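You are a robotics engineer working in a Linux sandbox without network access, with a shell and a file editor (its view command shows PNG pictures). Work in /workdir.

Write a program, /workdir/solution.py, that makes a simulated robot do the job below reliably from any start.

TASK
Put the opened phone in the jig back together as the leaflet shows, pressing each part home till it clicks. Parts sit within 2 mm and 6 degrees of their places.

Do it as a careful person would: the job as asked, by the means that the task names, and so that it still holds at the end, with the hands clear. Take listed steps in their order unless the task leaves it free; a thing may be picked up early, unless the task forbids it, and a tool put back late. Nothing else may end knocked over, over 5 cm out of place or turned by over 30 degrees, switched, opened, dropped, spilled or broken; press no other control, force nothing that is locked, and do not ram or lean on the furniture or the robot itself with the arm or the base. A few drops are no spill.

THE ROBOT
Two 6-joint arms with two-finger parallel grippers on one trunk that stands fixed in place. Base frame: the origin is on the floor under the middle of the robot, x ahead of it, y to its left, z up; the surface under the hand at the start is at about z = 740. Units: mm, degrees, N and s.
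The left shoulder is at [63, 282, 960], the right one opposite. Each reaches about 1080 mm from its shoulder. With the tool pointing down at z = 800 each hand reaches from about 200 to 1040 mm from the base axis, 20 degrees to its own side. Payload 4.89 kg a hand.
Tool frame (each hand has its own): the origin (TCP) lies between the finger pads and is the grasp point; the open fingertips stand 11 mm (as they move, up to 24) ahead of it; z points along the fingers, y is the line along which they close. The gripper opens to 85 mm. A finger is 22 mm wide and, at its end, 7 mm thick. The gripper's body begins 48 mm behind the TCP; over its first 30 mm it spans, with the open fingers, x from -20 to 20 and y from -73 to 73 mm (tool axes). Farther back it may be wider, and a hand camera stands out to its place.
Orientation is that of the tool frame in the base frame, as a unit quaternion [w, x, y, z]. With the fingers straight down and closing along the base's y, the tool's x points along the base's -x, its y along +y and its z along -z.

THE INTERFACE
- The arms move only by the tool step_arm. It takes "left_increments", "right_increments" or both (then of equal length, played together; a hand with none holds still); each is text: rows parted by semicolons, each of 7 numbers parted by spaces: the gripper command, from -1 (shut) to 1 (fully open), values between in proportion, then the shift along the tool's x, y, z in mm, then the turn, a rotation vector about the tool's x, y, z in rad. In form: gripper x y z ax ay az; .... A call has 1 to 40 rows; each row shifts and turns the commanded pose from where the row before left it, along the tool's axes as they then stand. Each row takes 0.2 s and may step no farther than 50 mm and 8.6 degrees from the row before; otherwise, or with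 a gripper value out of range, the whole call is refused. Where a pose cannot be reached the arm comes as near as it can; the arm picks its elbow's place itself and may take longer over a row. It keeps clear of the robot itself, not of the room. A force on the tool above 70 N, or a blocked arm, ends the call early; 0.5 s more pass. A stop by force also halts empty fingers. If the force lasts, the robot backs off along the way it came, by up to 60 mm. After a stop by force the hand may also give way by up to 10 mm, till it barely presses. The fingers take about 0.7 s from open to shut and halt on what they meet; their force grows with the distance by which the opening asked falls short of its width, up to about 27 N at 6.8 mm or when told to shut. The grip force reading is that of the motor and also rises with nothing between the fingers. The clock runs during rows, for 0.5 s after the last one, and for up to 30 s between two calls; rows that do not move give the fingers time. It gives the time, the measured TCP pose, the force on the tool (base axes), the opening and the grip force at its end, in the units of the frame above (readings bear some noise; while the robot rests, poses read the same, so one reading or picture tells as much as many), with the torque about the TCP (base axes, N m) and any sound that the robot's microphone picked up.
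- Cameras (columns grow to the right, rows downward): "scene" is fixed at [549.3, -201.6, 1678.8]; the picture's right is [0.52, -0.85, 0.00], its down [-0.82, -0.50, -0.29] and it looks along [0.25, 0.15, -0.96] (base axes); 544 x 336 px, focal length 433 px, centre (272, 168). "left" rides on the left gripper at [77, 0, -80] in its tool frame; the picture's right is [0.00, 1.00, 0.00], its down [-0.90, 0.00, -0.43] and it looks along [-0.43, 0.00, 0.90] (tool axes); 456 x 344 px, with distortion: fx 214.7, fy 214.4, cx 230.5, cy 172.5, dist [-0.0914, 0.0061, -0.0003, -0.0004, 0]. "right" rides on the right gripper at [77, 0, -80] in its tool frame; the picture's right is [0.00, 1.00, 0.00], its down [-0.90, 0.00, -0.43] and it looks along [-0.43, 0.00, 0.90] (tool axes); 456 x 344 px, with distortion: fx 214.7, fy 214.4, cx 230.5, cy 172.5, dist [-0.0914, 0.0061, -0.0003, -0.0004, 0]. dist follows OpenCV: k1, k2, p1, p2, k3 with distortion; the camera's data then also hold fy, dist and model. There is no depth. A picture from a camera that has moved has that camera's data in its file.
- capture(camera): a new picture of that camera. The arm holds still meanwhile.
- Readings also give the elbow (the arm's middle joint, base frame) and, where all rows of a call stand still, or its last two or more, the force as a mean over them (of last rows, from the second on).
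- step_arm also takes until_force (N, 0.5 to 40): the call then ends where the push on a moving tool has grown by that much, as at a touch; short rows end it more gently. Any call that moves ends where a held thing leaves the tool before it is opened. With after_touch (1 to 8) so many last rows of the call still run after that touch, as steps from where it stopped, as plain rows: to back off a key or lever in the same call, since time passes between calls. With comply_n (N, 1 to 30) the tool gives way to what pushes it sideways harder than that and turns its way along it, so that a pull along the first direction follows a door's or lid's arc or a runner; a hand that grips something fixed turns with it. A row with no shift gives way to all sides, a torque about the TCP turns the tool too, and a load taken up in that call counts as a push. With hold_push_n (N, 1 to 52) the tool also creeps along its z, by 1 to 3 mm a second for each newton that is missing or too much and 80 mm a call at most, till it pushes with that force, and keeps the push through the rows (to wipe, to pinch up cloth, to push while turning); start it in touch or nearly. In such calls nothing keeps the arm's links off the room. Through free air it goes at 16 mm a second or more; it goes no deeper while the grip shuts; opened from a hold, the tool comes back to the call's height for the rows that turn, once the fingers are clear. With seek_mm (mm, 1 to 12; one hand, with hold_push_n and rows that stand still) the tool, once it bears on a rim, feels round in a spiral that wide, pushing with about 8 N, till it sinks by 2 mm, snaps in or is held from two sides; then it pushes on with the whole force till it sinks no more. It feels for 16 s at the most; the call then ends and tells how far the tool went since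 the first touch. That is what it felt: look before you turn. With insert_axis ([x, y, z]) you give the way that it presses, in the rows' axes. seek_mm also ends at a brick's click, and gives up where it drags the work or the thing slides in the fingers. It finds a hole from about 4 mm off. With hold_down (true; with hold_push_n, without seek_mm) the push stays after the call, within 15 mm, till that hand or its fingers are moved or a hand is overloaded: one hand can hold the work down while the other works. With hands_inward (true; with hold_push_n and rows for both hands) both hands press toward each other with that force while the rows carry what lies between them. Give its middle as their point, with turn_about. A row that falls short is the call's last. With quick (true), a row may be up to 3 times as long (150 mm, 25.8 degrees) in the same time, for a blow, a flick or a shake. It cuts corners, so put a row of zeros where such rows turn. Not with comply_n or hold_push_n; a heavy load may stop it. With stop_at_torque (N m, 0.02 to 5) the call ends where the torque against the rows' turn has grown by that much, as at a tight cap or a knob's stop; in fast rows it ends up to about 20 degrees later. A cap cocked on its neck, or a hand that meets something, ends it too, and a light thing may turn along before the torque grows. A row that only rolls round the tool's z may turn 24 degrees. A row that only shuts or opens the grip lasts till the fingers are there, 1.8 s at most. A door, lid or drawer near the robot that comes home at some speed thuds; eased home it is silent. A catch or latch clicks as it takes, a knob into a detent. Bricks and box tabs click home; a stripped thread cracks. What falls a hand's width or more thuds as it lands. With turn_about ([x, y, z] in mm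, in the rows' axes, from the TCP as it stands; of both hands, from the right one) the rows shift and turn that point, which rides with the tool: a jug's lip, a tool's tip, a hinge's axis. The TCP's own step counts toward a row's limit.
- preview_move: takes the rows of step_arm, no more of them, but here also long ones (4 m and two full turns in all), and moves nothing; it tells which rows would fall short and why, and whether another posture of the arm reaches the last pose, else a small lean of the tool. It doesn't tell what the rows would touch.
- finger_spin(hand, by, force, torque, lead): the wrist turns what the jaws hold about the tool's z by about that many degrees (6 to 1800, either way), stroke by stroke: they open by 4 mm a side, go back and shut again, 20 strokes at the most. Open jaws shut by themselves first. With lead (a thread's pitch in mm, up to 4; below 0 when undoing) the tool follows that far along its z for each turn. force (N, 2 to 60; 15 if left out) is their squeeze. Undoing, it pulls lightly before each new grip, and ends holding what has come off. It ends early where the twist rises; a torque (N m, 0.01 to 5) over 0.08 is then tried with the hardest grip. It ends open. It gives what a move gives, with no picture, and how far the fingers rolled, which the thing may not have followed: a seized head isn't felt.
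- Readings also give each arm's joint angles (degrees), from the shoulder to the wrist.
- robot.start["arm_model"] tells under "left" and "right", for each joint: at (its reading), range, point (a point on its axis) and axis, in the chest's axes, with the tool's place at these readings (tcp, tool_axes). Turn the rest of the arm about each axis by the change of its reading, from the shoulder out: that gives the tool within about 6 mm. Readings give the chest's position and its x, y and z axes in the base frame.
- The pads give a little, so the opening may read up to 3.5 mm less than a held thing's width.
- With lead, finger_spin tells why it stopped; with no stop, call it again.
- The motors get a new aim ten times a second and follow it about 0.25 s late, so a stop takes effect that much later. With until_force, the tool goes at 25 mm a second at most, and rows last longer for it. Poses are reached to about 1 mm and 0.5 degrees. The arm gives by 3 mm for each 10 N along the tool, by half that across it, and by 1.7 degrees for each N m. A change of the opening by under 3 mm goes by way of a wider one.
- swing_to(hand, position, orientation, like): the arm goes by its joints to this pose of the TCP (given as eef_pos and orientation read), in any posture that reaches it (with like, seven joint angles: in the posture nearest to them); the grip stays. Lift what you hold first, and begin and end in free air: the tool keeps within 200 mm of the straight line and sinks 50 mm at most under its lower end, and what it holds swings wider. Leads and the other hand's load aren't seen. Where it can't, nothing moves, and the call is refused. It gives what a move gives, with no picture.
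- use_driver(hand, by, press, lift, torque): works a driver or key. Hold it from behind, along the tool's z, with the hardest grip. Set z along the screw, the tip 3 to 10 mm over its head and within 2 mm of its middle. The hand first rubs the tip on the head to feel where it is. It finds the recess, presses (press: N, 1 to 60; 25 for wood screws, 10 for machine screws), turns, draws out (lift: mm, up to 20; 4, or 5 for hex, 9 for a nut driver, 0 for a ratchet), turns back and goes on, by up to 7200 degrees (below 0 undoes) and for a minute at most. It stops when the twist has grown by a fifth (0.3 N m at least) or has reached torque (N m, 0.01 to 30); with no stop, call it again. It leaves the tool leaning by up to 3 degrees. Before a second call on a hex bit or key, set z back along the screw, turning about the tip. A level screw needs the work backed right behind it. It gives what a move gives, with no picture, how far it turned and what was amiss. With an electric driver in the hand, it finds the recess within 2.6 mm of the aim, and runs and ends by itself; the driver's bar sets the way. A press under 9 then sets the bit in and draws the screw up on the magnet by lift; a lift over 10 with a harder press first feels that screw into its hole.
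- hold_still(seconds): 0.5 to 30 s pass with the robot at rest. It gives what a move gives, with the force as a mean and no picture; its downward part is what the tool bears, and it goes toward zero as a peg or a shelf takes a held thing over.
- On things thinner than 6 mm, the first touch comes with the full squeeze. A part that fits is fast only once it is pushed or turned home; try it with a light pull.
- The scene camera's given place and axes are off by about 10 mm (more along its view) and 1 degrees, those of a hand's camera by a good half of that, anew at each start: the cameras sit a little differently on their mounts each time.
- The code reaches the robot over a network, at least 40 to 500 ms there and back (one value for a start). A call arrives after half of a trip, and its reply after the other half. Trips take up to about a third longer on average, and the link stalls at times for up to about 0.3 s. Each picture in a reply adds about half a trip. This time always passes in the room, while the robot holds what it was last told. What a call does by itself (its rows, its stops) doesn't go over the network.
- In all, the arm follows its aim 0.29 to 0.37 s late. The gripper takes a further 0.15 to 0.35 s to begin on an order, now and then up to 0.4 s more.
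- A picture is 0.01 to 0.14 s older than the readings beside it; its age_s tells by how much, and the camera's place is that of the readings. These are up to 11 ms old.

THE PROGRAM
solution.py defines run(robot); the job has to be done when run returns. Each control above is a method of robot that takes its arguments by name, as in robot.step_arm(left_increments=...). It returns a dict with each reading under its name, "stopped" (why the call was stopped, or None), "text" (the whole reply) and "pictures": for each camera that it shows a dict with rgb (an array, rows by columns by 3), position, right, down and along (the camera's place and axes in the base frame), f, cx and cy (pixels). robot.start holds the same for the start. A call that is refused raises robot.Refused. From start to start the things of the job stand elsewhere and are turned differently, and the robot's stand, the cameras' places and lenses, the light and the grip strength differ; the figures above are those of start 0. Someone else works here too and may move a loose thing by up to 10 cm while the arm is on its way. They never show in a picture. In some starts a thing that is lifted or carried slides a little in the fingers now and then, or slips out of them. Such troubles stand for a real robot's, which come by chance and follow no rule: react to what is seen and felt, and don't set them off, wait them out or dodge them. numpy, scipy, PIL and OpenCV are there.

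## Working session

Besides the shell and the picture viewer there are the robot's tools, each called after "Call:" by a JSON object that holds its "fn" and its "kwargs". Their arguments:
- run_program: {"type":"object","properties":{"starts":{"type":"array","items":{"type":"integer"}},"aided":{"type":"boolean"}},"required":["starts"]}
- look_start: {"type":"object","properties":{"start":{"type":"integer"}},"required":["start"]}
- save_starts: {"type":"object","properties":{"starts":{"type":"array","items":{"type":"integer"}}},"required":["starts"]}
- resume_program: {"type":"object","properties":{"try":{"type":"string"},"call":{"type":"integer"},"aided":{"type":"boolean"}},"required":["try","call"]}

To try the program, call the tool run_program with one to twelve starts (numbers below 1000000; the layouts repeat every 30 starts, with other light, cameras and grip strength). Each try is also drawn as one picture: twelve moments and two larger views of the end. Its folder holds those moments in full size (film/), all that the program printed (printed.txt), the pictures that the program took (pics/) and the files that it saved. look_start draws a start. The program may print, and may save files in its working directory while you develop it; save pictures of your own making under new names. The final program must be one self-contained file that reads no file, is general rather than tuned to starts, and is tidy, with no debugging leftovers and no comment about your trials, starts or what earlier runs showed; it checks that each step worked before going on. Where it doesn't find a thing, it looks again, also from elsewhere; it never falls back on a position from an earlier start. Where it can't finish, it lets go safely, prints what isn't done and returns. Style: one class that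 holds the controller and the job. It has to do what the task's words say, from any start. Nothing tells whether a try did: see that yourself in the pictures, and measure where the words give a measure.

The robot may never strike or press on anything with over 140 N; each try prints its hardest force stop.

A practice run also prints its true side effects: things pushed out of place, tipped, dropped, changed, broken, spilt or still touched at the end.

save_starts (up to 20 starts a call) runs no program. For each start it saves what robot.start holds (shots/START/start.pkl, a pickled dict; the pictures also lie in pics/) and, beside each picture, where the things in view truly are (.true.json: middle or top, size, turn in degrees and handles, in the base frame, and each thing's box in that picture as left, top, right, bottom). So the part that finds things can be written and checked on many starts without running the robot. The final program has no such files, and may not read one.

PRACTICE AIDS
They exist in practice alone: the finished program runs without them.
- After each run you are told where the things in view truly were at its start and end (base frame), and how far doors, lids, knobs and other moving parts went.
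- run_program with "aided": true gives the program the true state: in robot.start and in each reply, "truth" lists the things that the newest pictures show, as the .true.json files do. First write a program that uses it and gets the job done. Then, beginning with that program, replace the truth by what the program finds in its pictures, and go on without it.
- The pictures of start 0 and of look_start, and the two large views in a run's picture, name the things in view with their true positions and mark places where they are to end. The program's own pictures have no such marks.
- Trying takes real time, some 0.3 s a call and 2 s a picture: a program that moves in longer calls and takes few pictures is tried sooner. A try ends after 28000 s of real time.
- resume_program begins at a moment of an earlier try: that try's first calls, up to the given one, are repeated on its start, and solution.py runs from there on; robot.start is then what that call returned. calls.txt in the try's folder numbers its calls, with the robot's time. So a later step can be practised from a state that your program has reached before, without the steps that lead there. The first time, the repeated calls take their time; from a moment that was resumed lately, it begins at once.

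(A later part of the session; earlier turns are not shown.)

```bash
cd /workdir && wc -l src/*.py dev/*.py && cat src/d_job.py
```

```text
    77 src/a_geo.py
    65 src/b_draw.py
   179 src/c_vis.py
   581 src/d_job.py
    22 dev/avg.py
    54 dev/ba.py
    55 dev/chk.py
     9 dev/crop.py
   427 dev/d_job_v1.py
    30 dev/e1.py
    35 dev/e10.py
    41 dev/e2.py
    40 dev/e3.py
    30 dev/e4.py
    15 dev/e5.py
    21 dev/e6.py
    13 dev/e7.py
    24 dev/e8.py
    15 dev/e9.py
    16 dev/ei.py
    36 dev/ev.py
    58 dev/hooks.py
    15 dev/lay.py
    61 dev/lib.py
    61 dev/models.py
    22 dev/off.py
    15 dev/parts0.py
    81 dev/phys.py
    28 dev/rep.py
    12 dev/seats.py
     8 dev/show.py
    17 dev/sum.py
    27 dev/sum2.py
    16 dev/t1.py
    13 dev/t2.py
     9 dev/t3.py
    19 dev/t4.py
     5 dev/t5.py
    23 dev/t6.py
    24 dev/v.py
    64 dev/vis.py
    35 dev/x1.py
    35 dev/x2.py
    31 dev/x3.py
    18 dev/x4.py
    36 dev/x5.py
    26 dev/x6.py
    13 dev/xbase.py
  2557 total
# ---------------------------------------------------------------- how each part is handled

def describe(name, seat, rest, period, grips, presses, clear, depth=4.0, ground=BLACK, base=None):
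    """seat: its top face when home, in the frame of the handset or of its base part.
    rest: the height of that face over the handset's floor while it waits on its rest.
    period: the turn after which it looks the same; 0 if it is round.
    grips: (turn of the hand, width, x, y). presses: (turn of the hand, x, y, height).
    clear: how high the fingertips stay as they open, to spare the parts beside the seat.
    depth: how far the fingertips reach below its top face.
    ground: the colour around its seat.
    """
    drawing = DRAWINGS[name]
    length, width = np.ptp(drawing[0][0], axis=0)
    pinches = grips if length > OPEN else [(0, width, 0, 0), (90, length, 0, 0)]
    return Record(name=name, seat=at(*seat), rest=rest, period=period, grips=grips,
                  pinches=pinches, presses=presses, clear=clear, depth=depth, ground=ground,
                  base=base, drawing=drawing, radius=radius_of(drawing))


OPEN = 85
PARTS = [
    describe("small camera", (-60.2, 17.2, 3.5), 3.5, 90, [(0, 8, 5, 0)], [(0, 6, 0, 0)],
             2.8, depth=3.5),
    describe("earpiece", (-60.6, 0, 3), 3, 180, [(0, 14, 5.5, 0)], [(0, 6, -1, 0)],
             4, depth=3.6),
    describe("port board", (57, -8.2, 1.1), 1.1, 360, [(0, 38, -3, 0), (90, 14, 0, -7)],
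             [(90, -1, 0, 2.2), (90, -1, -8, 0)], 4),
    describe("coin motor", (57, 21, 3), 2.8, 0, [(0, 10, -3, 0)], [(90, 0, -3, 0)],
             4, depth=3.6),
    describe("main board", (-5.4, 0, 1.1), 1.1, 360, [(0, 56, -24, 0), (90, 44.2, -25.4, 0)],
             [(90, -24, 0, 1.4), (0, -20, 12, 1.4)], 4),
    describe("small can", (-39.5, -18.2, 2.4), 0.8, 180, [(90, 13, 0, 0)], [(90, 0, 1, 0)],
             3.3, ground=BOARD, base="main board"),
    describe("large can", (-17.3, 15.9, 2.4), 0.8, 180, [(90, 22, 0, 2)], [(0, 0, 0, 0)],
             3.3, ground=BOARD, base="main board"),
    describe("large camera", (-39.4, 0, 4), 3.8, 90, [(0, 11, 0, 0)], [(0, 0, 0, 0)],
             4.2, ground=BOARD, base="main board"),
    describe("sim card", (-16.9, -15.4, 1.4), 1, 360, [(0, 15, 0, 0), (90, 22, 0, 0)],
             [(0, 0, 0, 0)], 4.2, ground=(92, 94, 94), base="main board"),
    describe("camera cover", (-51.7, 0, 5.3), 1, 360, [(90, 30, 0, 0)],
             [(0, 0, 0, 0), (0, 0, 16, 0), (0, 0, -16, 0)], 4.3),
    describe("loudspeaker", (57.3, 0, 5.4), 1.7, 360, [(90, 18, 0, 0)],
             [(90, 0, 0, 0), (90, 0, 15, 0), (90, 0, -15, 0)], 4.2),
    describe("battery", (19.8, -7.7, 5), 5.2, 360, [(0, 44, 0, 0), (90, 52, 0, 0)],
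             [(90, 0, 0, 0), (90, -14, 0, 0), (90, 14, 0, 0)], 3.6, depth=4.5),
    describe("back cover", (0, 0, 7), 6.9, 360, [(0, 68, 0, 0), (0, 68, 25, 0), (0, 68, -25, 0)],
             [(90, 0, 0, 0), (90, -40, 0, 0), (90, 40, 0, 0)], 0, depth=4.2, ground=JIG),
]

FLOOR_GUESS = 753           # the handset's floor, a little over the bench
TRAVEL = 38                 # height of the TCP over that floor between places
ATTEMPTS = 9                # tries to get a part into its seat
SQUEEZE = 4                 # by how much the opening asked falls short of a part's width
STROKE = 4.6                # a smaller change of the opening would go by way of a wider one
GROUNDS = (TRAY, MAT, JIG, PLATE, BOARD, BLACK)
AROUND = ((-200, -80), (-200, 90), (0, 90), (200, 90), (200, -50))
FARTHER = ((0, -90), (-200, -220), (0, -220), (200, -200))
TOOL = np.diag([-1.0, 1, -1, 1])
CAMERA = frame((-77, 0, 80), Rotation.from_matrix(
    np.transpose([(0, 1, 0), (0.9023, 0, 0.4311), (0.4311, 0, -0.9023)])).as_matrix())
SIDE = {"left": 1, "right": -1}


class PhoneAssembly:
    """Drives the arms, looks through the hand cameras and does the job."""

    def __init__(self, robot):
        self.robot = robot
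        self.reply = robot.start
        self.hand = "right"
        self.asked = {hand: OPEN for hand in SIDE}
        self.sounds = []
        self.mounts = {}
        self.handset = at(z=FLOOR_GUESS)
        self.sightings = {}
        self.tried = []
        self.seated = {}
        self.held = None

    # ------------------------------------------------------------ the arms

    def reading(self, name):
        return self.reply[f"{self.hand}_{name}"]

    def pose(self):
        w, x, y, z = self.reading("orientation")
        return frame(self.reading("eef_pos"), Rotation.from_quat((x, y, z, w)).as_matrix()) @ TOOL

    def arm_for(self, hand, pose):
        """The azimuth of the arm's plane and the shoulder-to-wrist distance for a hand pose."""
        shoulder = np.add(self.reply["chest position"], (60, 420 * SIDE[hand], 0))
        wrist = carry(pose, (0, 0, 242)) - shoulder
        azimuth = np.arctan2(wrist[1], wrist[0]) + SIDE[hand] * np.arcsin(133 / norm(wrist[:2]))
        ahead = np.array([np.cos(azimuth), np.sin(azimuth), 0])
        link = np.cross(np.cross((0, 0, 1), ahead), pose[:3, 2])
        joint = wrist - 100 * link / norm(link)
        return np.degrees(azimuth), np.hypot(joint @ ahead, joint[2])

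    def reaches(self, hand, pose):
        azimuth, stretch = self.arm_for(hand, pose)
        return stretch < 808 and abs(wrap(yaw_of(pose) - azimuth)) < 165

    def bearing(self, hand, pose):
        """The direction from a shoulder to a place."""
        return np.degrees(np.arctan2(pose[1, 3] - 420 * SIDE[hand], pose[0, 3] - 60))

    def listen(self, reply):
        for line in reply["text"].splitlines():
            if line.startswith("heard:"):
                self.sounds += [word.strip() for word in line[6:].split(",")]
        return reply

    def send(self, steps, openings=None, **options):
        """Plays steps in the hand's axes; tells whether something stopped them."""
        openings = [self.asked[self.hand]] * len(steps) if openings is None else openings
        rows = [" ".join(f"{value:.5f}" for value in
                         (np.clip(opening / 42.5 - 1, -1, 1), *step * np.tile((-1, 1, -1), 2)))
                for step, opening in zip(steps, openings)]
        self.asked[self.hand] = openings[-1]
        for first in range(0, len(rows), 40):
            increments = {f"{self.hand}_increments": "; ".join(rows[first:first + 40])}
            self.reply = self.listen(self.robot.step_arm(**increments, **options))
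            if self.reply["stopped"]:
                return True
        return False

    def move(self, target, stride=40, pause=0, **options):
        """Goes straight to a pose, turning the way that the wrist's range allows."""
        start = self.pose()
        middle = self.arm_for(self.hand, target)[0]
        yaws = [middle + wrap(yaw_of(pose) - middle) for pose in (start, target)]
        leans = [(at(yaw=-yaw) @ pose)[:3, :3] for yaw, pose in zip(yaws, (start, target))]
        swing = Rotation.from_matrix(leans[0].T @ leans[1]).as_rotvec()
        shift = target[:3, 3] - start[:3, 3]
        angle = np.hypot(yaws[1] - yaws[0], np.degrees(norm(swing)))
        count = int(max(norm(shift) / stride, angle / 7.8)) + 1
        path = [at(*(start[:3, 3] + s * shift), (1 - s) * yaws[0] + s * yaws[1])
                @ frame(axes=leans[0] @ Rotation.from_rotvec(s * swing).as_matrix())
                for s in np.linspace(0, 1, count + 1)]
        steps = [difference(a, b) for a, b in zip(path, path[1:])]
        return self.send(steps + [np.zeros(6)] * pause, **options)

    def rise(self, height, stride=40, **options):
        return self.move(at(z=height) @ self.pose(), stride, **options)

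    def travel(self, target, pause=0):
        """Goes to a pose by way of a height that clears the bench; tells whether it got there."""
        level = self.handset[2, 3] + TRAVEL
        if self.pose()[2, 3] < level - 3 and self.rise(level - self.pose()[2, 3], 10):
            return False
        low = target[2, 3] < level - 1
        if self.move(at(z=low * (level - target[2, 3])) @ target, pause=pause * (not low)):
            return False
        return not (low and self.move(target, 5, pause, until_force=4))

    def settle(self, target, tolerance=0.45):
        """Corrects the pose until the fingertips stand where they should."""
        tips = (0, 0, -fingertip(self.reading("opening")))
        for attempt in range(14):
            error = carry(target, tips) - carry(self.pose(), tips)
            error_here = error @ at(yaw=yaw_of(target))[:3, :3]
            step = difference(self.pose(), target)
            askew = np.degrees(norm(step[3:])) > 0.6
            if abs(error_here).max() < tolerance + 0.02 * attempt and not askew:
                return
            step = step if askew else np.r_[error @ self.pose()[:3, :3], 0, 0, 0]
            self.send([step, np.zeros(6)])

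    def fingers(self, opening, **options):
        self.send([np.zeros(6)] * 5, [opening] * 5, **options)

    def park(self):
        """Lifts the hand and draws it back to its own side."""
        self.rise(max(0, self.handset[2, 3] + 120 - self.pose()[2, 3]))
        self.move(at(400, 500 * SIDE[self.hand], 1030))

    def change_to(self, hand):
        if hand != self.hand:
            self.park()
            self.hand = hand
        if hand not in self.mounts:
            self.calibrate()

    # ------------------------------------------------------------ the cameras

    def picture(self):
        data = self.listen(self.robot.capture(camera=self.hand))["pictures"][self.hand]
        axes = Rotation.from_matrix(np.c_[data["right"], data["down"], data["along"]])
        offset, correction = self.mounts.get(self.hand, (np.zeros(3), np.eye(4)))
        given = frame(data["position"] + offset, axes.as_matrix())
        return Record(image=data["rgb"].astype(np.float32), camera=given @ correction,
                      hand=given @ inv(CAMERA), opening=self.reading("opening"),
                      lens=(data["f"], data["fy"], data["cx"], data["cy"], *data["dist"][:4]))

    def look(self, place, yaw, distance, angle, lean=0):
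        """Takes a picture that shows a place at an angle from the fingers' direction."""
        for lean in range(lean, 41, 4):
            hand = at(*place[:3, 3], yaw, lean) @ at(lean=angle) @ at(z=distance)
            hand = hand @ at(lean=-angle) @ at(*-CAMERA[:3, 3])
            hand[2, 3] = max(hand[2, 3], self.handset[2, 3] + TRAVEL)
            if self.reaches(self.hand, hand):
                self.travel(hand, pause=2)
                return self.picture()
        return None

    def find_handset(self):
        """Looks over the bench from high up until the handset in its jig shows."""
        for x, y in ((640, 0), (640, -250), (640, 250), (420, 0), (420, -250), (420, 250)):
            place = at(x, y, FLOOR_GUESS)
            view = self.look(place, 0, 330, 10)
            hits = view and match(view, HANDSET, JIG, place, 330, range(-180, 180, 5))
            if hits and hits[0][0] > 0.4:
                self.handset = hits[0][1]
                return
        raise RuntimeError("the handset was not found")

    def handset_drawing(self):
        """The handset with its seated parts; their own edges are left out."""
        return HANDSET + [(carry(pose, np.insert(DRAWINGS[name][0][0], 2, 0, 1))[:, :2], 0,
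                           DRAWINGS[name][0][2], None) for name, pose in self.seated.items()]

    def calibrate(self):
        """Finds how the hand's camera sits, and the handset's pose, from views all round it."""
        drawing = self.handset_drawing()
        edges = edges_of(drawing, JIG)
        marks = np.array([(x, y, 0) for x in (-60, 0, 60) for y in (-35, 0, 35)])
        facing = yaw_of(self.handset) + 90 * round(
            (self.bearing(self.hand, self.handset) - yaw_of(self.handset)) / 90)
        views, pixels, offsets = [], [], []
        self.asked[self.hand] = OPEN
        for turn, lean, aside in ((0, -24, 0), (-90, -24, 0), (-90, 24, 0), (0, 24, 0),
                                  (90, 24, 0), (90, -24, 0), (0, -8, 70), (0, -8, -70)):
            place = at(*self.handset[:3, 3], facing + turn) @ at(y=aside)
            view = self.look(place, facing + turn, 165, 12, lean)
            if view is None:
                continue
            offsets.append((self.pose() @ CAMERA - view.camera)[:3, 3])
            hits = match(view, drawing, JIG, self.handset, 30, range(-6, 7, 2))
            pose, share = fit([view], edges, hits[0][1], (5, 5, 10, 2, 2, 3),
                              (3, 2, 2, 1.3, 0.8, 0.8))
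            if share > 0.6:
                views.append(view)
                pixels.append(project(view, carry(pose, marks)))
        if len(views) < 6:
            raise RuntimeError(f"the {self.hand} camera did not show the handset well")
        offset = np.mean(offsets, 0)

        def errors(x):
            corners = carry(self.handset @ at(*x[6:]), marks)
            return np.ravel([project(Record(camera=at(*offset) @ view.camera @ nudge(x),
                                            lens=view.lens), corners) - seen
                             for view, seen in zip(views, pixels)])

        x = least_squares(errors, np.zeros(10), loss="soft_l1", f_scale=0.3, x_scale="jac").x
        sd = errors(x).std()
        self.mounts[self.hand] = offset, nudge(x)
        self.handset = self.handset @ at(*x[6:])
        self.note("calibrated", x, sd, len(views), offset)

    def note(self, *things):
        pass

    def survey(self, parts, places, grounds=(TRAY,)):
        """Looks down on places and notes where the parts may lie, the likeliest first."""
        self.asked[self.hand] = OPEN
        hits = {part.name: [] for part in parts}
        for place in places:
            view = self.look(place, yaw_of(self.handset) + 90, 215, 12)
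            for part in parts if view else ():
                yaws = range(0, part.period or 1, int(np.clip(150 / part.radius, 5, 15)))
                level = at(*place[:2, 3], self.handset[2, 3] + part.rest, yaw_of(self.handset))
                for ground in grounds:
                    hits[part.name] += match(view, part.drawing, ground, level, 150, yaws, 3)
        for part in sorted(parts, key=lambda part: -part.radius):
            ranked = sorted(hits[part.name],
                            key=lambda hit: 0.2 * self.covered(part, hit[1]) - hit[0])
            self.sightings[part.name] = []
            for score, pose in ranked:
                if score > 0.33 and all(norm((pose - other)[:2, 3]) > 8
                                        for other in self.sightings[part.name]):
                    self.sightings[part.name].append(pose)

    def covered(self, part, pose):
        """Whether a place lies on a larger part, whose marks may look like this one."""
        for other in PARTS:
            if other.radius > part.radius and self.sightings.get(other.name):
                x, y, _ = carry(inv(self.sightings[other.name][0]), pose[:3, 3])
                outline = other.drawing[0][0].astype(np.float32)
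                if cv2.pointPolygonTest(outline, (x, y), True) > -2:
                    return True
        return False

    def view_of(self, part, pose, turn):
        return self.look(pose, self.bearing(self.hand, pose) + turn,
                         max(135, 2.4 * part.radius), 24)

    def rests(self, part, pose):
        """Whether a part lies level and as high as on its rest."""
        return (abs(self.handset[2, 3] + part.rest - pose[2, 3]) < 2
                and part.radius * norm(pose[:2, 2]) < 2.5)

    def measure(self, part, guess):
        """Measures a loose part from several sides; None if it is not there."""
        self.asked[self.hand] = OPEN
        views, spots = [], []
        for turn in (30, -30):
            view = self.view_of(part, guess, turn)
            yaws = range(-12, 13, 3) if part.period else [0]
            hits = [(*hit, ground) for ground in GROUNDS if view
                    for hit in match(view, part.drawing, ground, guess, 14, yaws)]
            if not hits:
                return None
            score, guess, ground = max(hits, key=lambda hit: hit[0])
            views.append(view)
            spots.append(guess[:3, 3])
        guess = at(*crossing([view.camera[:3, 3] for view in views], spots), yaw_of(guess))
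        edges, spin = edges_of(part.drawing, ground), 6 if part.period else 0.01
        pose, share = fit(views, edges, guess, (3, 3, 4, 12, 12, spin), (3, 2, 1.3, 0.8, 0.8))
        self.note("measured", part.name, score, share, pose, 0, GROUNDS.index(ground))
        if score + share < 1.22 or not -18 < pose[2, 3] - self.handset[2, 3] < 20:
            return None
        if self.rests(part, pose):
            guess = at(*pose[:2, 3], self.handset[2, 3] + part.rest, yaw_of(pose))
            return fit(views, edges, guess, (3, 3, 0.1, 0.01, 0.01, spin))[0]
        views += filter(None, (self.view_of(part, pose, turn) for turn in (-70, 70)))
        pose, share = fit(views, edges, pose, (3, 3, 4, 12, 12, spin))
        self.note("measured", part.name, score, share, pose, 1, GROUNDS.index(ground))
        return pose

    def seat(self, part):
        return self.handset @ self.seated.get(part.base, np.eye(4)) @ part.seat

    def inspect(self, part):
        """Looks straight down on a part's seat; gives the part's pose there, or None."""
        seat = self.seat(part)
        self.asked[self.hand] = 0
        view = self.look(seat, yaw_of(self.handset) + 90, 128 + 0.3 * part.radius, 4, -4)
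        hits = view and match(view, part.drawing, part.ground, seat, 5,
                              range(-15, 16, 3) if part.period else [0])
        if not hits:
            return None
        pose, share = fit([view], edges_of(part.drawing, part.ground), hits[0][1],
                          (2, 2, 0.01, 0.01, 0.01, 8 if part.period else 0.01))
        self.note("inspected", part.name, hits[0][0], share, pose)
        return pose if hits[0][0] + share > 1.1 else self.measure(part, seat)

    def near(self, part, pose, distance, angle):
        """Whether a part lies within a distance and an angle of its seat."""
        offset = inv(self.seat(part)) @ pose
        return (norm(offset[:2, 3]) < distance
                and abs(wrap(yaw_of(offset), part.period or 1)) < angle)

    def find(self, part):
        """Measures a part where it was last seen; failing that, looks farther and farther."""
        waiting = [other for other in PARTS if other.name not in self.seated]
        around, farther = ([self.handset @ at(*place) for place in places]
                           for places in (AROUND, FARTHER))
        here = at(*self.pose()[:2, 3], self.handset[2, 3])
        for parts, places, grounds in (((), (), ()), ([part], [here], GROUNDS),
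                                       (waiting, around, (TRAY,)),
                                       ([part], around + farther, GROUNDS)):
            self.survey(parts, places, grounds)
            for guess in self.sightings[part.name][:3]:
                way = self.plan(part, guess, False)
                if way:
                    self.change_to(way.hand)
                    pose = self.measure(part, guess)
                    if pose is not None:
                        self.sightings[part.name] = [pose]
                        return pose
        raise RuntimeError(f"the {part.name} was not found")

    # ------------------------------------------------------------ handling a part

    def plan(self, part, pose, pinch):
        """The best way to take a part to its seat, or None.

        Away from its rest a part is pinched, with the corners of the leant fingertips.
        """
        seat, outward = self.seat(part), yaw_of(self.handset) + 90
        grips, spins = part.pinches if pinch else part.grips, range(0, 360, part.period or 30)
        ways = []
        for hand, rank, spin, flip in product(SIDE, range(len(grips)), spins, (0, 180)):
            turn, width, x, y = grips[rank]
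            lies = pose @ at(yaw=spin)
            for lean in range(20 * pinch, 41, 2):
                grip = at(x, y, 0, turn + flip, lean) @ at(
                    min(lean / 4, 5), 0, fingertip(width) - part.depth)
                if pinch:
                    grip = (at(x, y, -part.depth, turn + flip) @ at(-1, lean=lean)
                            @ at(11, 0, fingertip(width)))
                target = lies @ grip
                away = abs(wrap(yaw_of(target) - outward))
                if (away < 125 and target[2, 0] > 0.26 * pinch - 0.01 and target[2, 2] > 0.72
                        and self.reaches(hand, target) and self.reaches(hand, seat @ grip)):
                    failures = sum((abs(target[:3, 1] @ old[:3, 1]) > 0.9)
                                   + 0.5 * (target[:3, 0] @ old[:3, 0] > 0.9)
                                   for old in self.tried if pinch)
                    cost = (lean + away / 40 + 3 * rank + 4 * (hand != self.hand)
                            + abs(wrap(yaw_of(lies) - yaw_of(seat))) / 60
                            + 80 * abs(target[2, 1]) + 15 * failures)
                    ways.append(Record(cost=cost, hand=hand, width=width, grip=grip, lies=lies))
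                    break
        return min(ways, key=lambda way: way.cost, default=None)

    def holding(self):
        return -2 < self.reading("opening") - self.held.width < 2

    def pick(self, part, pose, pinch):
        """Takes a part and lifts it a little; tells whether it is in the fingers."""
        way = self.plan(part, pose, pinch)
        if way is None:
            raise RuntimeError(f"the {part.name} lies out of reach")
        self.change_to(way.hand)
        target = way.lies @ way.grip
        self.asked[self.hand] = way.width + (6 if pinch else 7)
        if not self.travel(way.lies @ at(z=9) @ way.grip):
            return False
        self.settle(way.lies @ at(z=7) @ way.grip, 0.6 if pinch else 1)
        touched = self.move(target, 0.5 if pinch else 1.5, until_force=2.5)
        if touched and not pinch:
            self.note("blocked", part.name, difference(target, self.pose())[:3])
            self.rise(8, 4)
            return self.pick(part, pose, True)
        if not touched:
            self.settle(target)
        if pinch:
            self.tried.append(target)
        else:
            self.centre(way.width)
            self.fingers(way.width + 6)
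            self.settle(target, 0.6)
        push = {"hold_push_n": 4} if touched else {}
        self.fingers(way.width + 1.3, **push)
        self.fingers(way.width - SQUEEZE, **push)
        x, _, z = difference(target, self.pose())[:3]
        self.held = Record(width=way.width, pose=inv(way.grip @ at(x, 0, z)))
        self.note("gripped", part.name, way, np.array([x, _, z]))
        return not self.rise(8, 3) and self.holding()

    def centre(self, width):
        """Closes the fingers lightly, which sets a part square and midway between them."""
        self.fingers(width - 1.7 + STROKE)
        self.fingers(width - 1.7)

    def put(self, part):
        """Lets the held part down into its seat; tells whether it got there."""
        target = self.seat(part) @ at(z=1.6) @ inv(self.held.pose)
        corners = carry(target, [(x, 0, -fingertip(self.held.width)) for x in (-11, 11)])
        target = at(z=max(0, self.handset[2, 3] + part.clear - corners[:, 2].min())) @ target
        if not (self.travel(at(z=5) @ target, pause=1) and self.holding()):
            return False
        self.note("over", part.name)
        self.settle(at(z=4) @ target, 0.8)
        if self.move(target, 0.5, until_force=2):
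            target[2, 3] = self.pose()[2, 3] + 0.6
            self.note("touched", part.name)
        self.settle(target)
        self.note("releasing", part.name)
        self.release()
        return True

    def release(self):
        self.fingers(self.reading("opening") + STROKE)
        self.held = None
        self.rise(8, 4)

    def let_go(self):
        """Sets down, right below the hand, whatever is still between the fingers."""
        if self.held and self.holding():
            self.rise(-45, 0.8, until_force=2)
            self.release()
        self.held = None

    def square(self, part, pose):
        """Sets a part straight in its seat, by closing the fingers on its upper edge."""
        turn, width, x, y = part.grips[0]
        target = self.seat(part) @ at(x, y, 0, turn)
        target[2, 3] = self.handset[2, 3] + part.clear + fingertip(width)
        self.asked[self.hand] = width + 7.5
        self.travel(at(z=5) @ target)
        if not self.move(target, 0.5, until_force=2):
            self.settle(target, 0.35)
            self.centre(width)
        self.note("squared", part.name)
        self.release()

    def slide(self, part, pose):
        """Draws a part that lies a little off toward its seat, under a light fingertip."""
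        seat = self.seat(part)
        yaw = wrap(yaw_of(pose) - yaw_of(seat), part.period or 1e-6)
        lies = at(*pose[:2, 3], seat[2, 3], yaw_of(seat) + yaw)
        turn, x, y, height = part.presses[0]
        self.asked[self.hand] = 0
        target = lies @ at(x, y, height + fingertip(0) + 6, turn)
        self.travel(target)
        self.settle(target, 0.7)
        self.rise(-7, 0.25, until_force=1.5)
        self.note("sliding", part.name)
        self.move(seat @ inv(lies) @ self.pose(), 0.4, pause=2, hold_push_n=1.5)
        self.note("slid", part.name)
        self.rise(6, 6)

    def press(self, part):
        """Presses a part with the shut fingertips; tells whether it clicked."""
        self.asked[self.hand] = 0
        clicks = self.sounds.count("snap")
        for turn, x, y, height in part.presses:
            target = self.seat(part) @ at(x, y, height + fingertip(0) + 4, turn)
            self.travel(target)
            self.settle(target, 0.9)
            self.rise(-6.5, 0.5, until_force=3)
            if self.sounds.count("snap") == clicks:
                self.send([np.zeros(6)] * 4, hold_push_n=8)
            self.note("pressed", part.name)
            self.rise(6, 6)
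            if self.sounds.count("snap") > clicks:
                return True
        return False

    def ease_home(self, part):
        """Checks how a part lies in its seat, sets it right and presses it; tells if it clicked."""
        for attempt in range(4):
            pose = self.inspect(part)
            if pose is None or not self.near(part, pose, 7, 25):
                return False
            self.sightings[part.name] = [pose]
            if self.clicks() > len(self.seated):
                return True
            if self.near(part, pose, 1.5 + 0.15 * attempt, 3.5 + 0.7 * attempt) and self.press(part):
                return True
            self.slide(part, pose)
        return self.clicks() > len(self.seated)

    def clicks(self):
        """How many parts are fast, going by what was heard."""
        return self.sounds.count("snap") - self.sounds.count("pop")

    def assemble(self, part):
        """Lays a part in its seat, as often as that takes, and presses it home."""
        self.tried = []
        for attempt in range(ATTEMPTS):
            pose = self.find(part)
            if attempt % 2 and self.near(part, pose, 7, 25) and self.ease_home(part):
                break
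            if not (self.pick(part, pose, not self.rests(part, pose)) and self.put(part)):
                self.note("lost", part.name)
                self.let_go()
                self.sightings[part.name] = []
                continue
            self.sightings[part.name] = [self.seat(part)]
            if part.name == "small camera":
                self.square(part, pose)
            if self.ease_home(part):
                break
        else:
            raise RuntimeError(f"the {part.name} did not click home")
        pose = self.inspect(part)
        pose = self.sightings[part.name][0] if pose is None else pose
        self.sightings[part.name] = [pose]
        self.seated[part.name] = inv(self.handset) @ pose
        self.note("done", part.name, self.near(part, pose, 2, 6))

    def run(self):
        self.hand = "left"
        self.park()
        self.hand = "right"
        try:
            self.find_handset()
            self.calibrate()
            self.survey(PARTS, [self.handset @ at(*place) for place in AROUND])
            for part in PARTS:
                self.assemble(part)
        except RuntimeError as trouble:
            print("Not done:", trouble)
            self.let_go()
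        self.park()


def run(robot):
    PhoneAssembly(robot).run()
```

```bash
cd /workdir && cat src/a_geo.py src/c_vis.py && cat dev/hooks.py dev/build.sh
```

```text
"""Puts the opened phone in the jig back together, in the order of its leaflet.

Units are mm, degrees and N. Poses are 4 x 4 matrices. A thing's frame lies in its top face,
z up; in the assembled phone all frames are parallel, x toward the port end. A hand's frame is
its tool frame turned so that z points up the fingers and x away from the hand's camera.
"""
from itertools import product
from types import SimpleNamespace as Record

import cv2
import numpy as np
from scipy.fft import irfft2, next_fast_len, rfft2
from scipy.ndimage import gaussian_filter1d
from scipy.optimize import least_squares
from scipy.spatial.transform import Rotation

inv, norm = np.linalg.inv, np.linalg.norm


# ---------------------------------------------------------------- geometry

def frame(position=(0, 0, 0), axes=np.eye(3)):
    pose = np.eye(4)
    pose[:3, :3], pose[:3, 3] = axes, position
    return pose


def at(x=0, y=0, z=0, yaw=0, lean=0):
    """A pose turned about z, then leant so that its -z swings toward its +x."""
    return frame((x, y, z), Rotation.from_euler("ZY", (yaw, -lean), degrees=True).as_matrix())


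def nudge(vector):
    """The pose of a shift and a rotation vector."""
    return frame(vector[:3], Rotation.from_rotvec(vector[3:6]).as_matrix())


def difference(a, b):
    """The shift and rotation vector, in a's axes, that lead from a to b."""
    step = inv(a) @ b
    return np.r_[step[:3, 3], Rotation.from_matrix(step[:3, :3]).as_rotvec()]


def carry(pose, points):
    return np.asarray(points, float) @ pose[:3, :3].T + pose[:3, 3]


def yaw_of(pose):
    return np.degrees(np.arctan2(-pose[0, 1], pose[1, 1]))


def wrap(angle, period=360):
    return (angle + period / 2) % period - period / 2


def crossing(starts, ends):
    """The point nearest to lines, each given by two of its points."""
    rays = [(b - a) / norm(b - a) for a, b in zip(starts, ends)]
    across = [np.eye(3) - np.outer(ray, ray) for ray in rays]
    return np.linalg.solve(sum(across), sum(m @ a for m, a in zip(across, starts)))


def box(x0, x1, y0, y1, radii=(0, 0, 0, 0)):
    """Counter-clockwise outline of a rectangle; the radii run from the (x1, y1) corner on."""
    points = []
    corners = ((x1, y1, 1, 1), (x0, y1, -1, 1), (x0, y0, -1, -1), (x1, y0, 1, -1))
    for quarter, ((x, y, sx, sy), r) in enumerate(zip(corners, radii)):
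        for a in np.radians(np.linspace(0, 90, 7 if r else 1) + 90 * quarter):
            points.append((x + r * (np.cos(a) - sx), y + r * (np.sin(a) - sy)))
    return np.array(points)


def disc(x, y, r):
    a = np.linspace(0, 2 * np.pi, 24, endpoint=False)
    return np.c_[x + r * np.cos(a), y + r * np.sin(a)]


# ---------------------------------------------------------------- measuring in pictures

OPPONENTS = np.float32([[0.58, 0.58, 0.58], [1.4, 0, -1.4], [0.8, -1.6, 0.8]])


def log_colour(rgb):
    return np.log(np.asarray(rgb, np.float32) + 12)


def fingertip(opening):
    """How far the fingertips stand beyond the TCP."""
    return np.sqrt(57.15 ** 2 - (opening / 2 - 5.5) ** 2) - 32.9


def project(view, points):
    q = carry(inv(view.camera), points)
    fx, fy, cx, cy, k1, k2, p1, p2 = view.lens
    x, y = np.moveaxis(q[..., :2] / np.maximum(q[..., 2:], 1), -1, 0)
    r = x * x + y * y
    radial = 1 + k1 * r + k2 * r * r
    return np.stack([cx + fx * (x * radial + 2 * p1 * x * y + p2 * (r + 2 * x * x)),
                     cy + fy * (y * radial + 2 * p2 * x * y + p1 * (r + 2 * y * y))], -1)


def in_sight(view, points, margin=1.0):
    """Which points lie in the picture and are not hidden by the hand's own fingers."""
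    u, v = np.moveaxis(project(view, points), -1, 0)
    eye = carry(inv(view.hand), view.camera[:3, 3])
    ray = carry(inv(view.hand), points) - eye
    to_tips = (-fingertip(view.opening) - margin - eye[2]) / np.minimum(ray[..., 2], -1)
    to_far_side = (11 + margin - eye[0]) / np.maximum(ray[..., 0], 1)
    last = eye + np.minimum(np.minimum(to_tips, to_far_side), 1)[..., None] * ray
    hidden = (last[..., 0] > -11 - margin) & (abs(last[..., 1]) > view.opening / 2 - margin)
    height, width = view.image.shape[:2]
    return (u > 3) & (u < width - 4) & (v > 3) & (v < height - 45) & ~hidden


def sample(view, points):
    pixels = project(view, points).astype(np.float32)
    return cv2.remap(view.image, pixels[..., 0], pixels[..., 1], cv2.INTER_CUBIC,
                     borderMode=cv2.BORDER_REPLICATE)


def edges_of(drawing, ground):
    """Points along a drawing's edges, with their normals, contrasts and walls."""
    outlines = [patch[0].astype(np.float32) for patch in drawing]
    colours = [log_colour(patch[2] or ground) for patch in drawing] + [log_colour(ground)]

    def patch_at(point):
        for index in reversed(range(len(outlines))):
            if cv2.pointPolygonTest(outlines[index], tuple(map(float, point)), False) > 0:
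                return index
        return -1

    rows = []
    for index, (outline, height, _, wall) in enumerate(drawing):
        for a, b in zip(outline, np.roll(outline, -1, 0)) if wall is not None else ():
            length = norm(b - a)
            along = (b - a) / length
            normal = np.array([along[1], -along[0]])
            count = int(np.clip(length - 1, 1, 24))
            for offset in (np.arange(count) - (count - 1) / 2) * (length - 1) / count:
                point = (a + b) / 2 + offset * along
                outside = patch_at(point + 0.2 * normal)
                contrast = colours[index] - colours[outside]
                if patch_at(point - 0.2 * normal) == index > outside and norm(contrast) > 0.15:
                    rows.append([*point, height, *normal, 0, *contrast, wall,
                                 min(1, length / count), index])
    rows = np.array(rows)
    return Record(points=rows[:, :3], normals=rows[:, 3:6], contrast=rows[:, 6:9],
                  wall=rows[:, 9], weight=rows[:, 10], patch=rows[:, 11])


def trace(view, edges, pose, reach):
    """Seeks each edge point along its normal: the offsets, and how they vary with the pose."""
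    ray = carry(inv(pose), view.camera[:3, 3]) - edges.points
    slant = (ray * edges.normals).sum(1) / ray[:, 2]
    grain = np.maximum(norm(ray, axis=1) / 130, 1)
    steps = np.outer(grain, np.arange(-reach - 0.3, reach + 0.31, 0.1))
    across = edges.points[:, None] + steps[..., None] * edges.normals[:, None]
    along = np.cross(edges.normals, (0, 0, 1))[:, None]
    profile = sum(sample(view, carry(pose, across + side * along)) for side in (-0.3, 0, 0.3)) / 3
    profile = profile / (profile.mean(1, keepdims=True) + 12)
    slope = -gaussian_filter1d(profile, 2.5, axis=1, order=1, mode="nearest")[:, 3:-3]
    seen, wanted = slope @ OPPONENTS.T, edges.contrast @ OPPONENTS.T
    likeness = (seen * wanted[:, None]).sum(-1) / norm(wanted, axis=1)[:, None]
    slope = norm(slope, axis=2) * np.clip(2 * likeness / (norm(seen, axis=2) + 1e-6), 0, 1)
    peak, each = slope.argmax(1), np.arange(len(slope))
    inner = np.clip(peak, 1, slope.shape[1] - 2)
    a, b, c = (slope[each, inner + i] for i in (-1, 0, 1))
    offset = steps[each, inner + 3] + 0.05 * grain * (a - c) / np.minimum(a + c - 2 * b, -1e-9)
    usable = in_sight(view, carry(pose, edges.points)) & (slant * edges.wall < 0.3)
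    found = usable & (peak == inner) & (b > 0.004 + 0.012 * norm(edges.contrast, axis=1))
    pull = edges.normals - np.outer(slant, (0, 0, 1))
    return Record(offset=offset / grain, usable=usable, found=found, weight=edges.weight,
                  rates=np.c_[pull, np.cross(edges.points, pull)] / grain[:, None])


def fit(views, edges, guess, slack, reaches=(2, 1.3, 0.8, 0.8)):
    """Moves a drawing onto the edges in the views. Slack tells how far off the guess may be.

    Returns the pose and the share of the edges in sight that agree with it.
    """
    stiffness = 1 / np.r_[slack[:3], np.radians(slack[3:])] ** 2
    pose = guess
    for reach in reaches:
        traces = [trace(view, edges, pose, reach) for view in views]
        offset, usable, found, rates, weight = (
            np.concatenate([getattr(one, key) for one in traces])
            for key in ("offset", "usable", "found", "rates", "weight"))
        step, drift = np.zeros(6), difference(guess, pose)
        for scale in np.geomspace(reach, 0.25, 8):
            trust = found * weight / (1 + ((offset - rates @ step) / scale) ** 2) / 0.4 ** 2
            step = np.linalg.solve(rates.T @ (rates * trust[:, None]) + np.diag(stiffness),
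                                   rates.T @ (offset * trust) - stiffness * drift)
        pose = pose @ nudge(step)
    agree = found & (abs(offset - rates @ step) < 0.45)
    return pose, weight[agree].sum() / max(weight[usable].sum(), 0.2 * weight.sum() / len(views))


def radius_of(drawing):
    return max(norm(patch[0], axis=1).max() for patch in drawing)


def slopes(rgb, softness):
    """Smoothed gradients of brightness and hue, in x and in y."""
    image = cv2.GaussianBlur(log_colour(np.maximum(rgb, 0)) @ OPPONENTS.T, (0, 0), softness)
    both = [cv2.Sobel(image, cv2.CV_32F, i, 1 - i, scale=1 / 8) for i in (1, 0)]
    return np.dstack(both).transpose(2, 0, 1).copy()


def render(drawing, ground, yaw, pixel):
    """The drawing from above, with its origin in the middle pixel."""
    fine = 5
    outlines = [patch[0] @ at(yaw=yaw)[:2, :2].T / pixel for patch in drawing]
    half = np.ceil(abs(np.vstack(outlines)).max(0) + 3).astype(int)
    image = np.full((*(fine * (2 * half[::-1] + 1)), 3), ground, np.uint8)
    for outline, patch in zip(outlines, drawing):
        corners = np.round(((outline + half) * fine + fine // 2) * 16).astype(np.int32)
        cv2.fillPoly(image, [corners], patch[2] or ground, shift=4)
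    return cv2.resize(image, tuple(map(int, 2 * half + 1)), interpolation=cv2.INTER_AREA)


def match(view, drawing, ground, centre, span, yaws, count=1):
    """The best places for a drawing in the plane of the pose centre: a list of (score, pose)."""
    radius = radius_of(drawing)
    grain = norm(view.camera[:3, 3] - centre[:3, 3]) / view.lens[0]
    pixel = np.clip(radius / 20, grain, 2 * grain)
    steps = np.arange(-(span + radius) // pixel - 8, (span + radius) // pixel + 9) * pixel
    grid = carry(centre, np.stack([*np.meshgrid(steps, steps), np.zeros((len(steps),) * 2)], -1))
    seen = in_sight(view, grid, 4)
    if seen.sum() < 200:
        return []
    left, top, width, height = cv2.boundingRect(seen.astype(np.uint8))
    window = np.s_[top:top + height, left:left + width]
    grid, seen = grid[window], seen[window]
    found = slopes(sample(view, grid), 0.8)
    found *= seen / (norm(found, axis=0) + 0.06)
    shape = [next_fast_len(int(side + radius / pixel + 6), True) for side in seen.shape]
    found = rfft2(found, shape)
    best, best_yaw = np.full(seen.shape, -1.0), np.zeros(seen.shape)
    for yaw in yaws:
        wanted = slopes(render(drawing, ground, yaw, pixel), 0.8)
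        size = norm(wanted, axis=0)
        wanted = rfft2(wanted / (size + 0.15), shape)
        score = np.roll(irfft2((found * wanted.conj()).sum(0), shape),
                        np.array(size.shape) // 2, (0, 1))[:height, :width]
        score /= (size / (size + 0.15)).sum()
        best_yaw[score > best] = yaw
        best = np.maximum(best, score)
    best[norm(grid - centre[:3, 3], axis=-1) > span] = -1
    hits = []
    for _ in range(count):
        spot = np.unravel_index(best.argmax(), best.shape)
        hits.append((best[spot], at(*grid[spot], yaw_of(centre) + best_yaw[spot])))
        best[norm(grid - grid[spot], axis=-1) < radius] = -1
    return hits




import pickle
np.set_printoptions(suppress=True, precision=2, linewidth=200)
TRUE = {'port board':'green port board','main board':'blue main board','small can':'small shield can','large can':'large shield can','camera cover':'grey camera cover','loudspeaker':'black loudspeaker','battery':'orange-tipped battery','back cover':'teal back cover'}
class Logged(PhoneAssembly):
    count=0; truth={}; tag='start'; nsound=0
    def picture(self):
        robot=self.robot; outer=self
        class Spy:
            def capture(s,**k):
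                r=robot.capture(**k); outer.truth={t['name']:t for t in r.get('truth',[])}; return r
        self.robot=Spy(); v=super().picture(); self.robot=robot
        import inspect as I
        who=[f.function for f in I.stack()[1:4] if f.function not in('look','note')][0]
        self.count+=1; name='v%03d_%s_%s'%(self.count,who,self.tag.replace(' ','_'))
        d=dict(vars(v)); d['image']=v.image.astype(np.uint8); d.update(truth=self.truth,handset=self.handset,held=self.held and vars(self.held),seated=dict(self.seated),arm=self.hand,time=self.reply['time_s'])
        pickle.dump(d,open(name+'.pkl','wb')); return v
    def assemble(self,part):
        self.tag=part.name; print('==',part.name,'t',self.reply['time_s'],'v',self.count); return super().assemble(part)
    def send(self,*a,**k):
        r=super().send(*a,**k)
        if len(self.sounds)>self.nsound: print('   HEARD',self.sounds[self.nsound:],'t',self.reply['time_s']); self.nsound=len(self.sounds)
        if r and ('until_force' not in k or 'left the tool' in self.reply['stopped']): print('   STOPPED',self.reply['stopped'])
        return r
    def rel(self,T,ref): q=inv(ref)@T; return np.r_[q[:3,3],yaw_of(q)]
    def true(self,name,ref):
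        t=self.truth.get(TRUE.get(name,name))
        if not t: return 'true -'
        return 'true %s tilt %s z %s'%(self.rel(at(*t['centre'],t['yaw']),ref)[[0,1,3]],t['tilt'],np.array(t['foot_top_z'])-753)
    def tips(self,name):
        P={p.name:p for p in PARTS}[name]; s=self.seat(P); T=self.pose()
        low=carry(T,[(x,0,-fingertip(self.reading('opening'))) for x in(-11,11)])[:,2].min()-self.handset[2,3]
        return '%s low %.1f op %.1f/%.1f'%(self.rel(T@self.held.pose,s) if self.held else self.rel(T,s)[:2],low,self.reading('opening'),self.reading('grasp_force'))
    def note(self,what,*a):
        P={p.name:p for p in PARTS}
        if what=='calibrated': print(what,self.hand,a[0][:3],np.degrees(a[0][3:6]),'sd %.2f'%a[1],a[2],a[3],'handset',self.rel(self.handset,at(742.67,-49.71,753,-45)),'t',self.reply['time_s'])
        elif what=='measured': print('  measured m%.2f q%.2f'%a[1:3],'tilt %.0f g%d'%(np.degrees(np.arccos(min(1,a[3][2,2]))),a[5]),self.rel(a[3],self.handset),self.true(a[0],a[3]))
        elif what=='inspected': print('  inspected m%.2f q%.2f'%a[1:3],self.rel(a[3],self.seat(P[a[0]]))[[0,1,3]],self.true(a[0],self.seat(P[a[0]])))
        elif what=='gripped':
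            self.picture(); w=a[1]; print('  gripped',w.hand,w.width,'yaw %.0f lean %.0f'%(yaw_of(self.pose()),np.degrees(np.arccos(w.grip[2,2]))),a[2][:3],'op',self.reading('opening'),self.reading('grasp_force'),self.true(a[0],self.pose()@self.held.pose))
        elif what=='over':
            self.picture(); print('  over',self.tips(a[0]),self.true(a[0],self.pose()@self.held.pose))
        elif what in('touched','releasing','released','pressed','squared','sliding','slid'): print('  '+what,self.tips(a[0]),'f',self.reading('ft_force'))
        elif what=='lost':
            print('  LOST at',self.rel(self.pose(),self.handset),self.reading('opening'),self.reading('grasp_force')); self.picture(); print('     ',self.true(a[0],self.handset))
        else: print('  '+what,*a)
    def survey(self,parts,places,*a):
        super().survey(parts,places,*a)
        if parts: print('  survey',len(parts),len(places),'t',self.reply['time_s'])
def guarded(f):
    def run(robot):
        import traceback,sys
        try: f(robot)
        except Exception: traceback.print_exc(file=sys.stdout)
        print('\n'*3000+'end')
    return run
run=guarded(lambda robot:Logged(robot).run())
cat /workdir/src/[a-d]_*.py "$@" > /workdir/solution.py
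```

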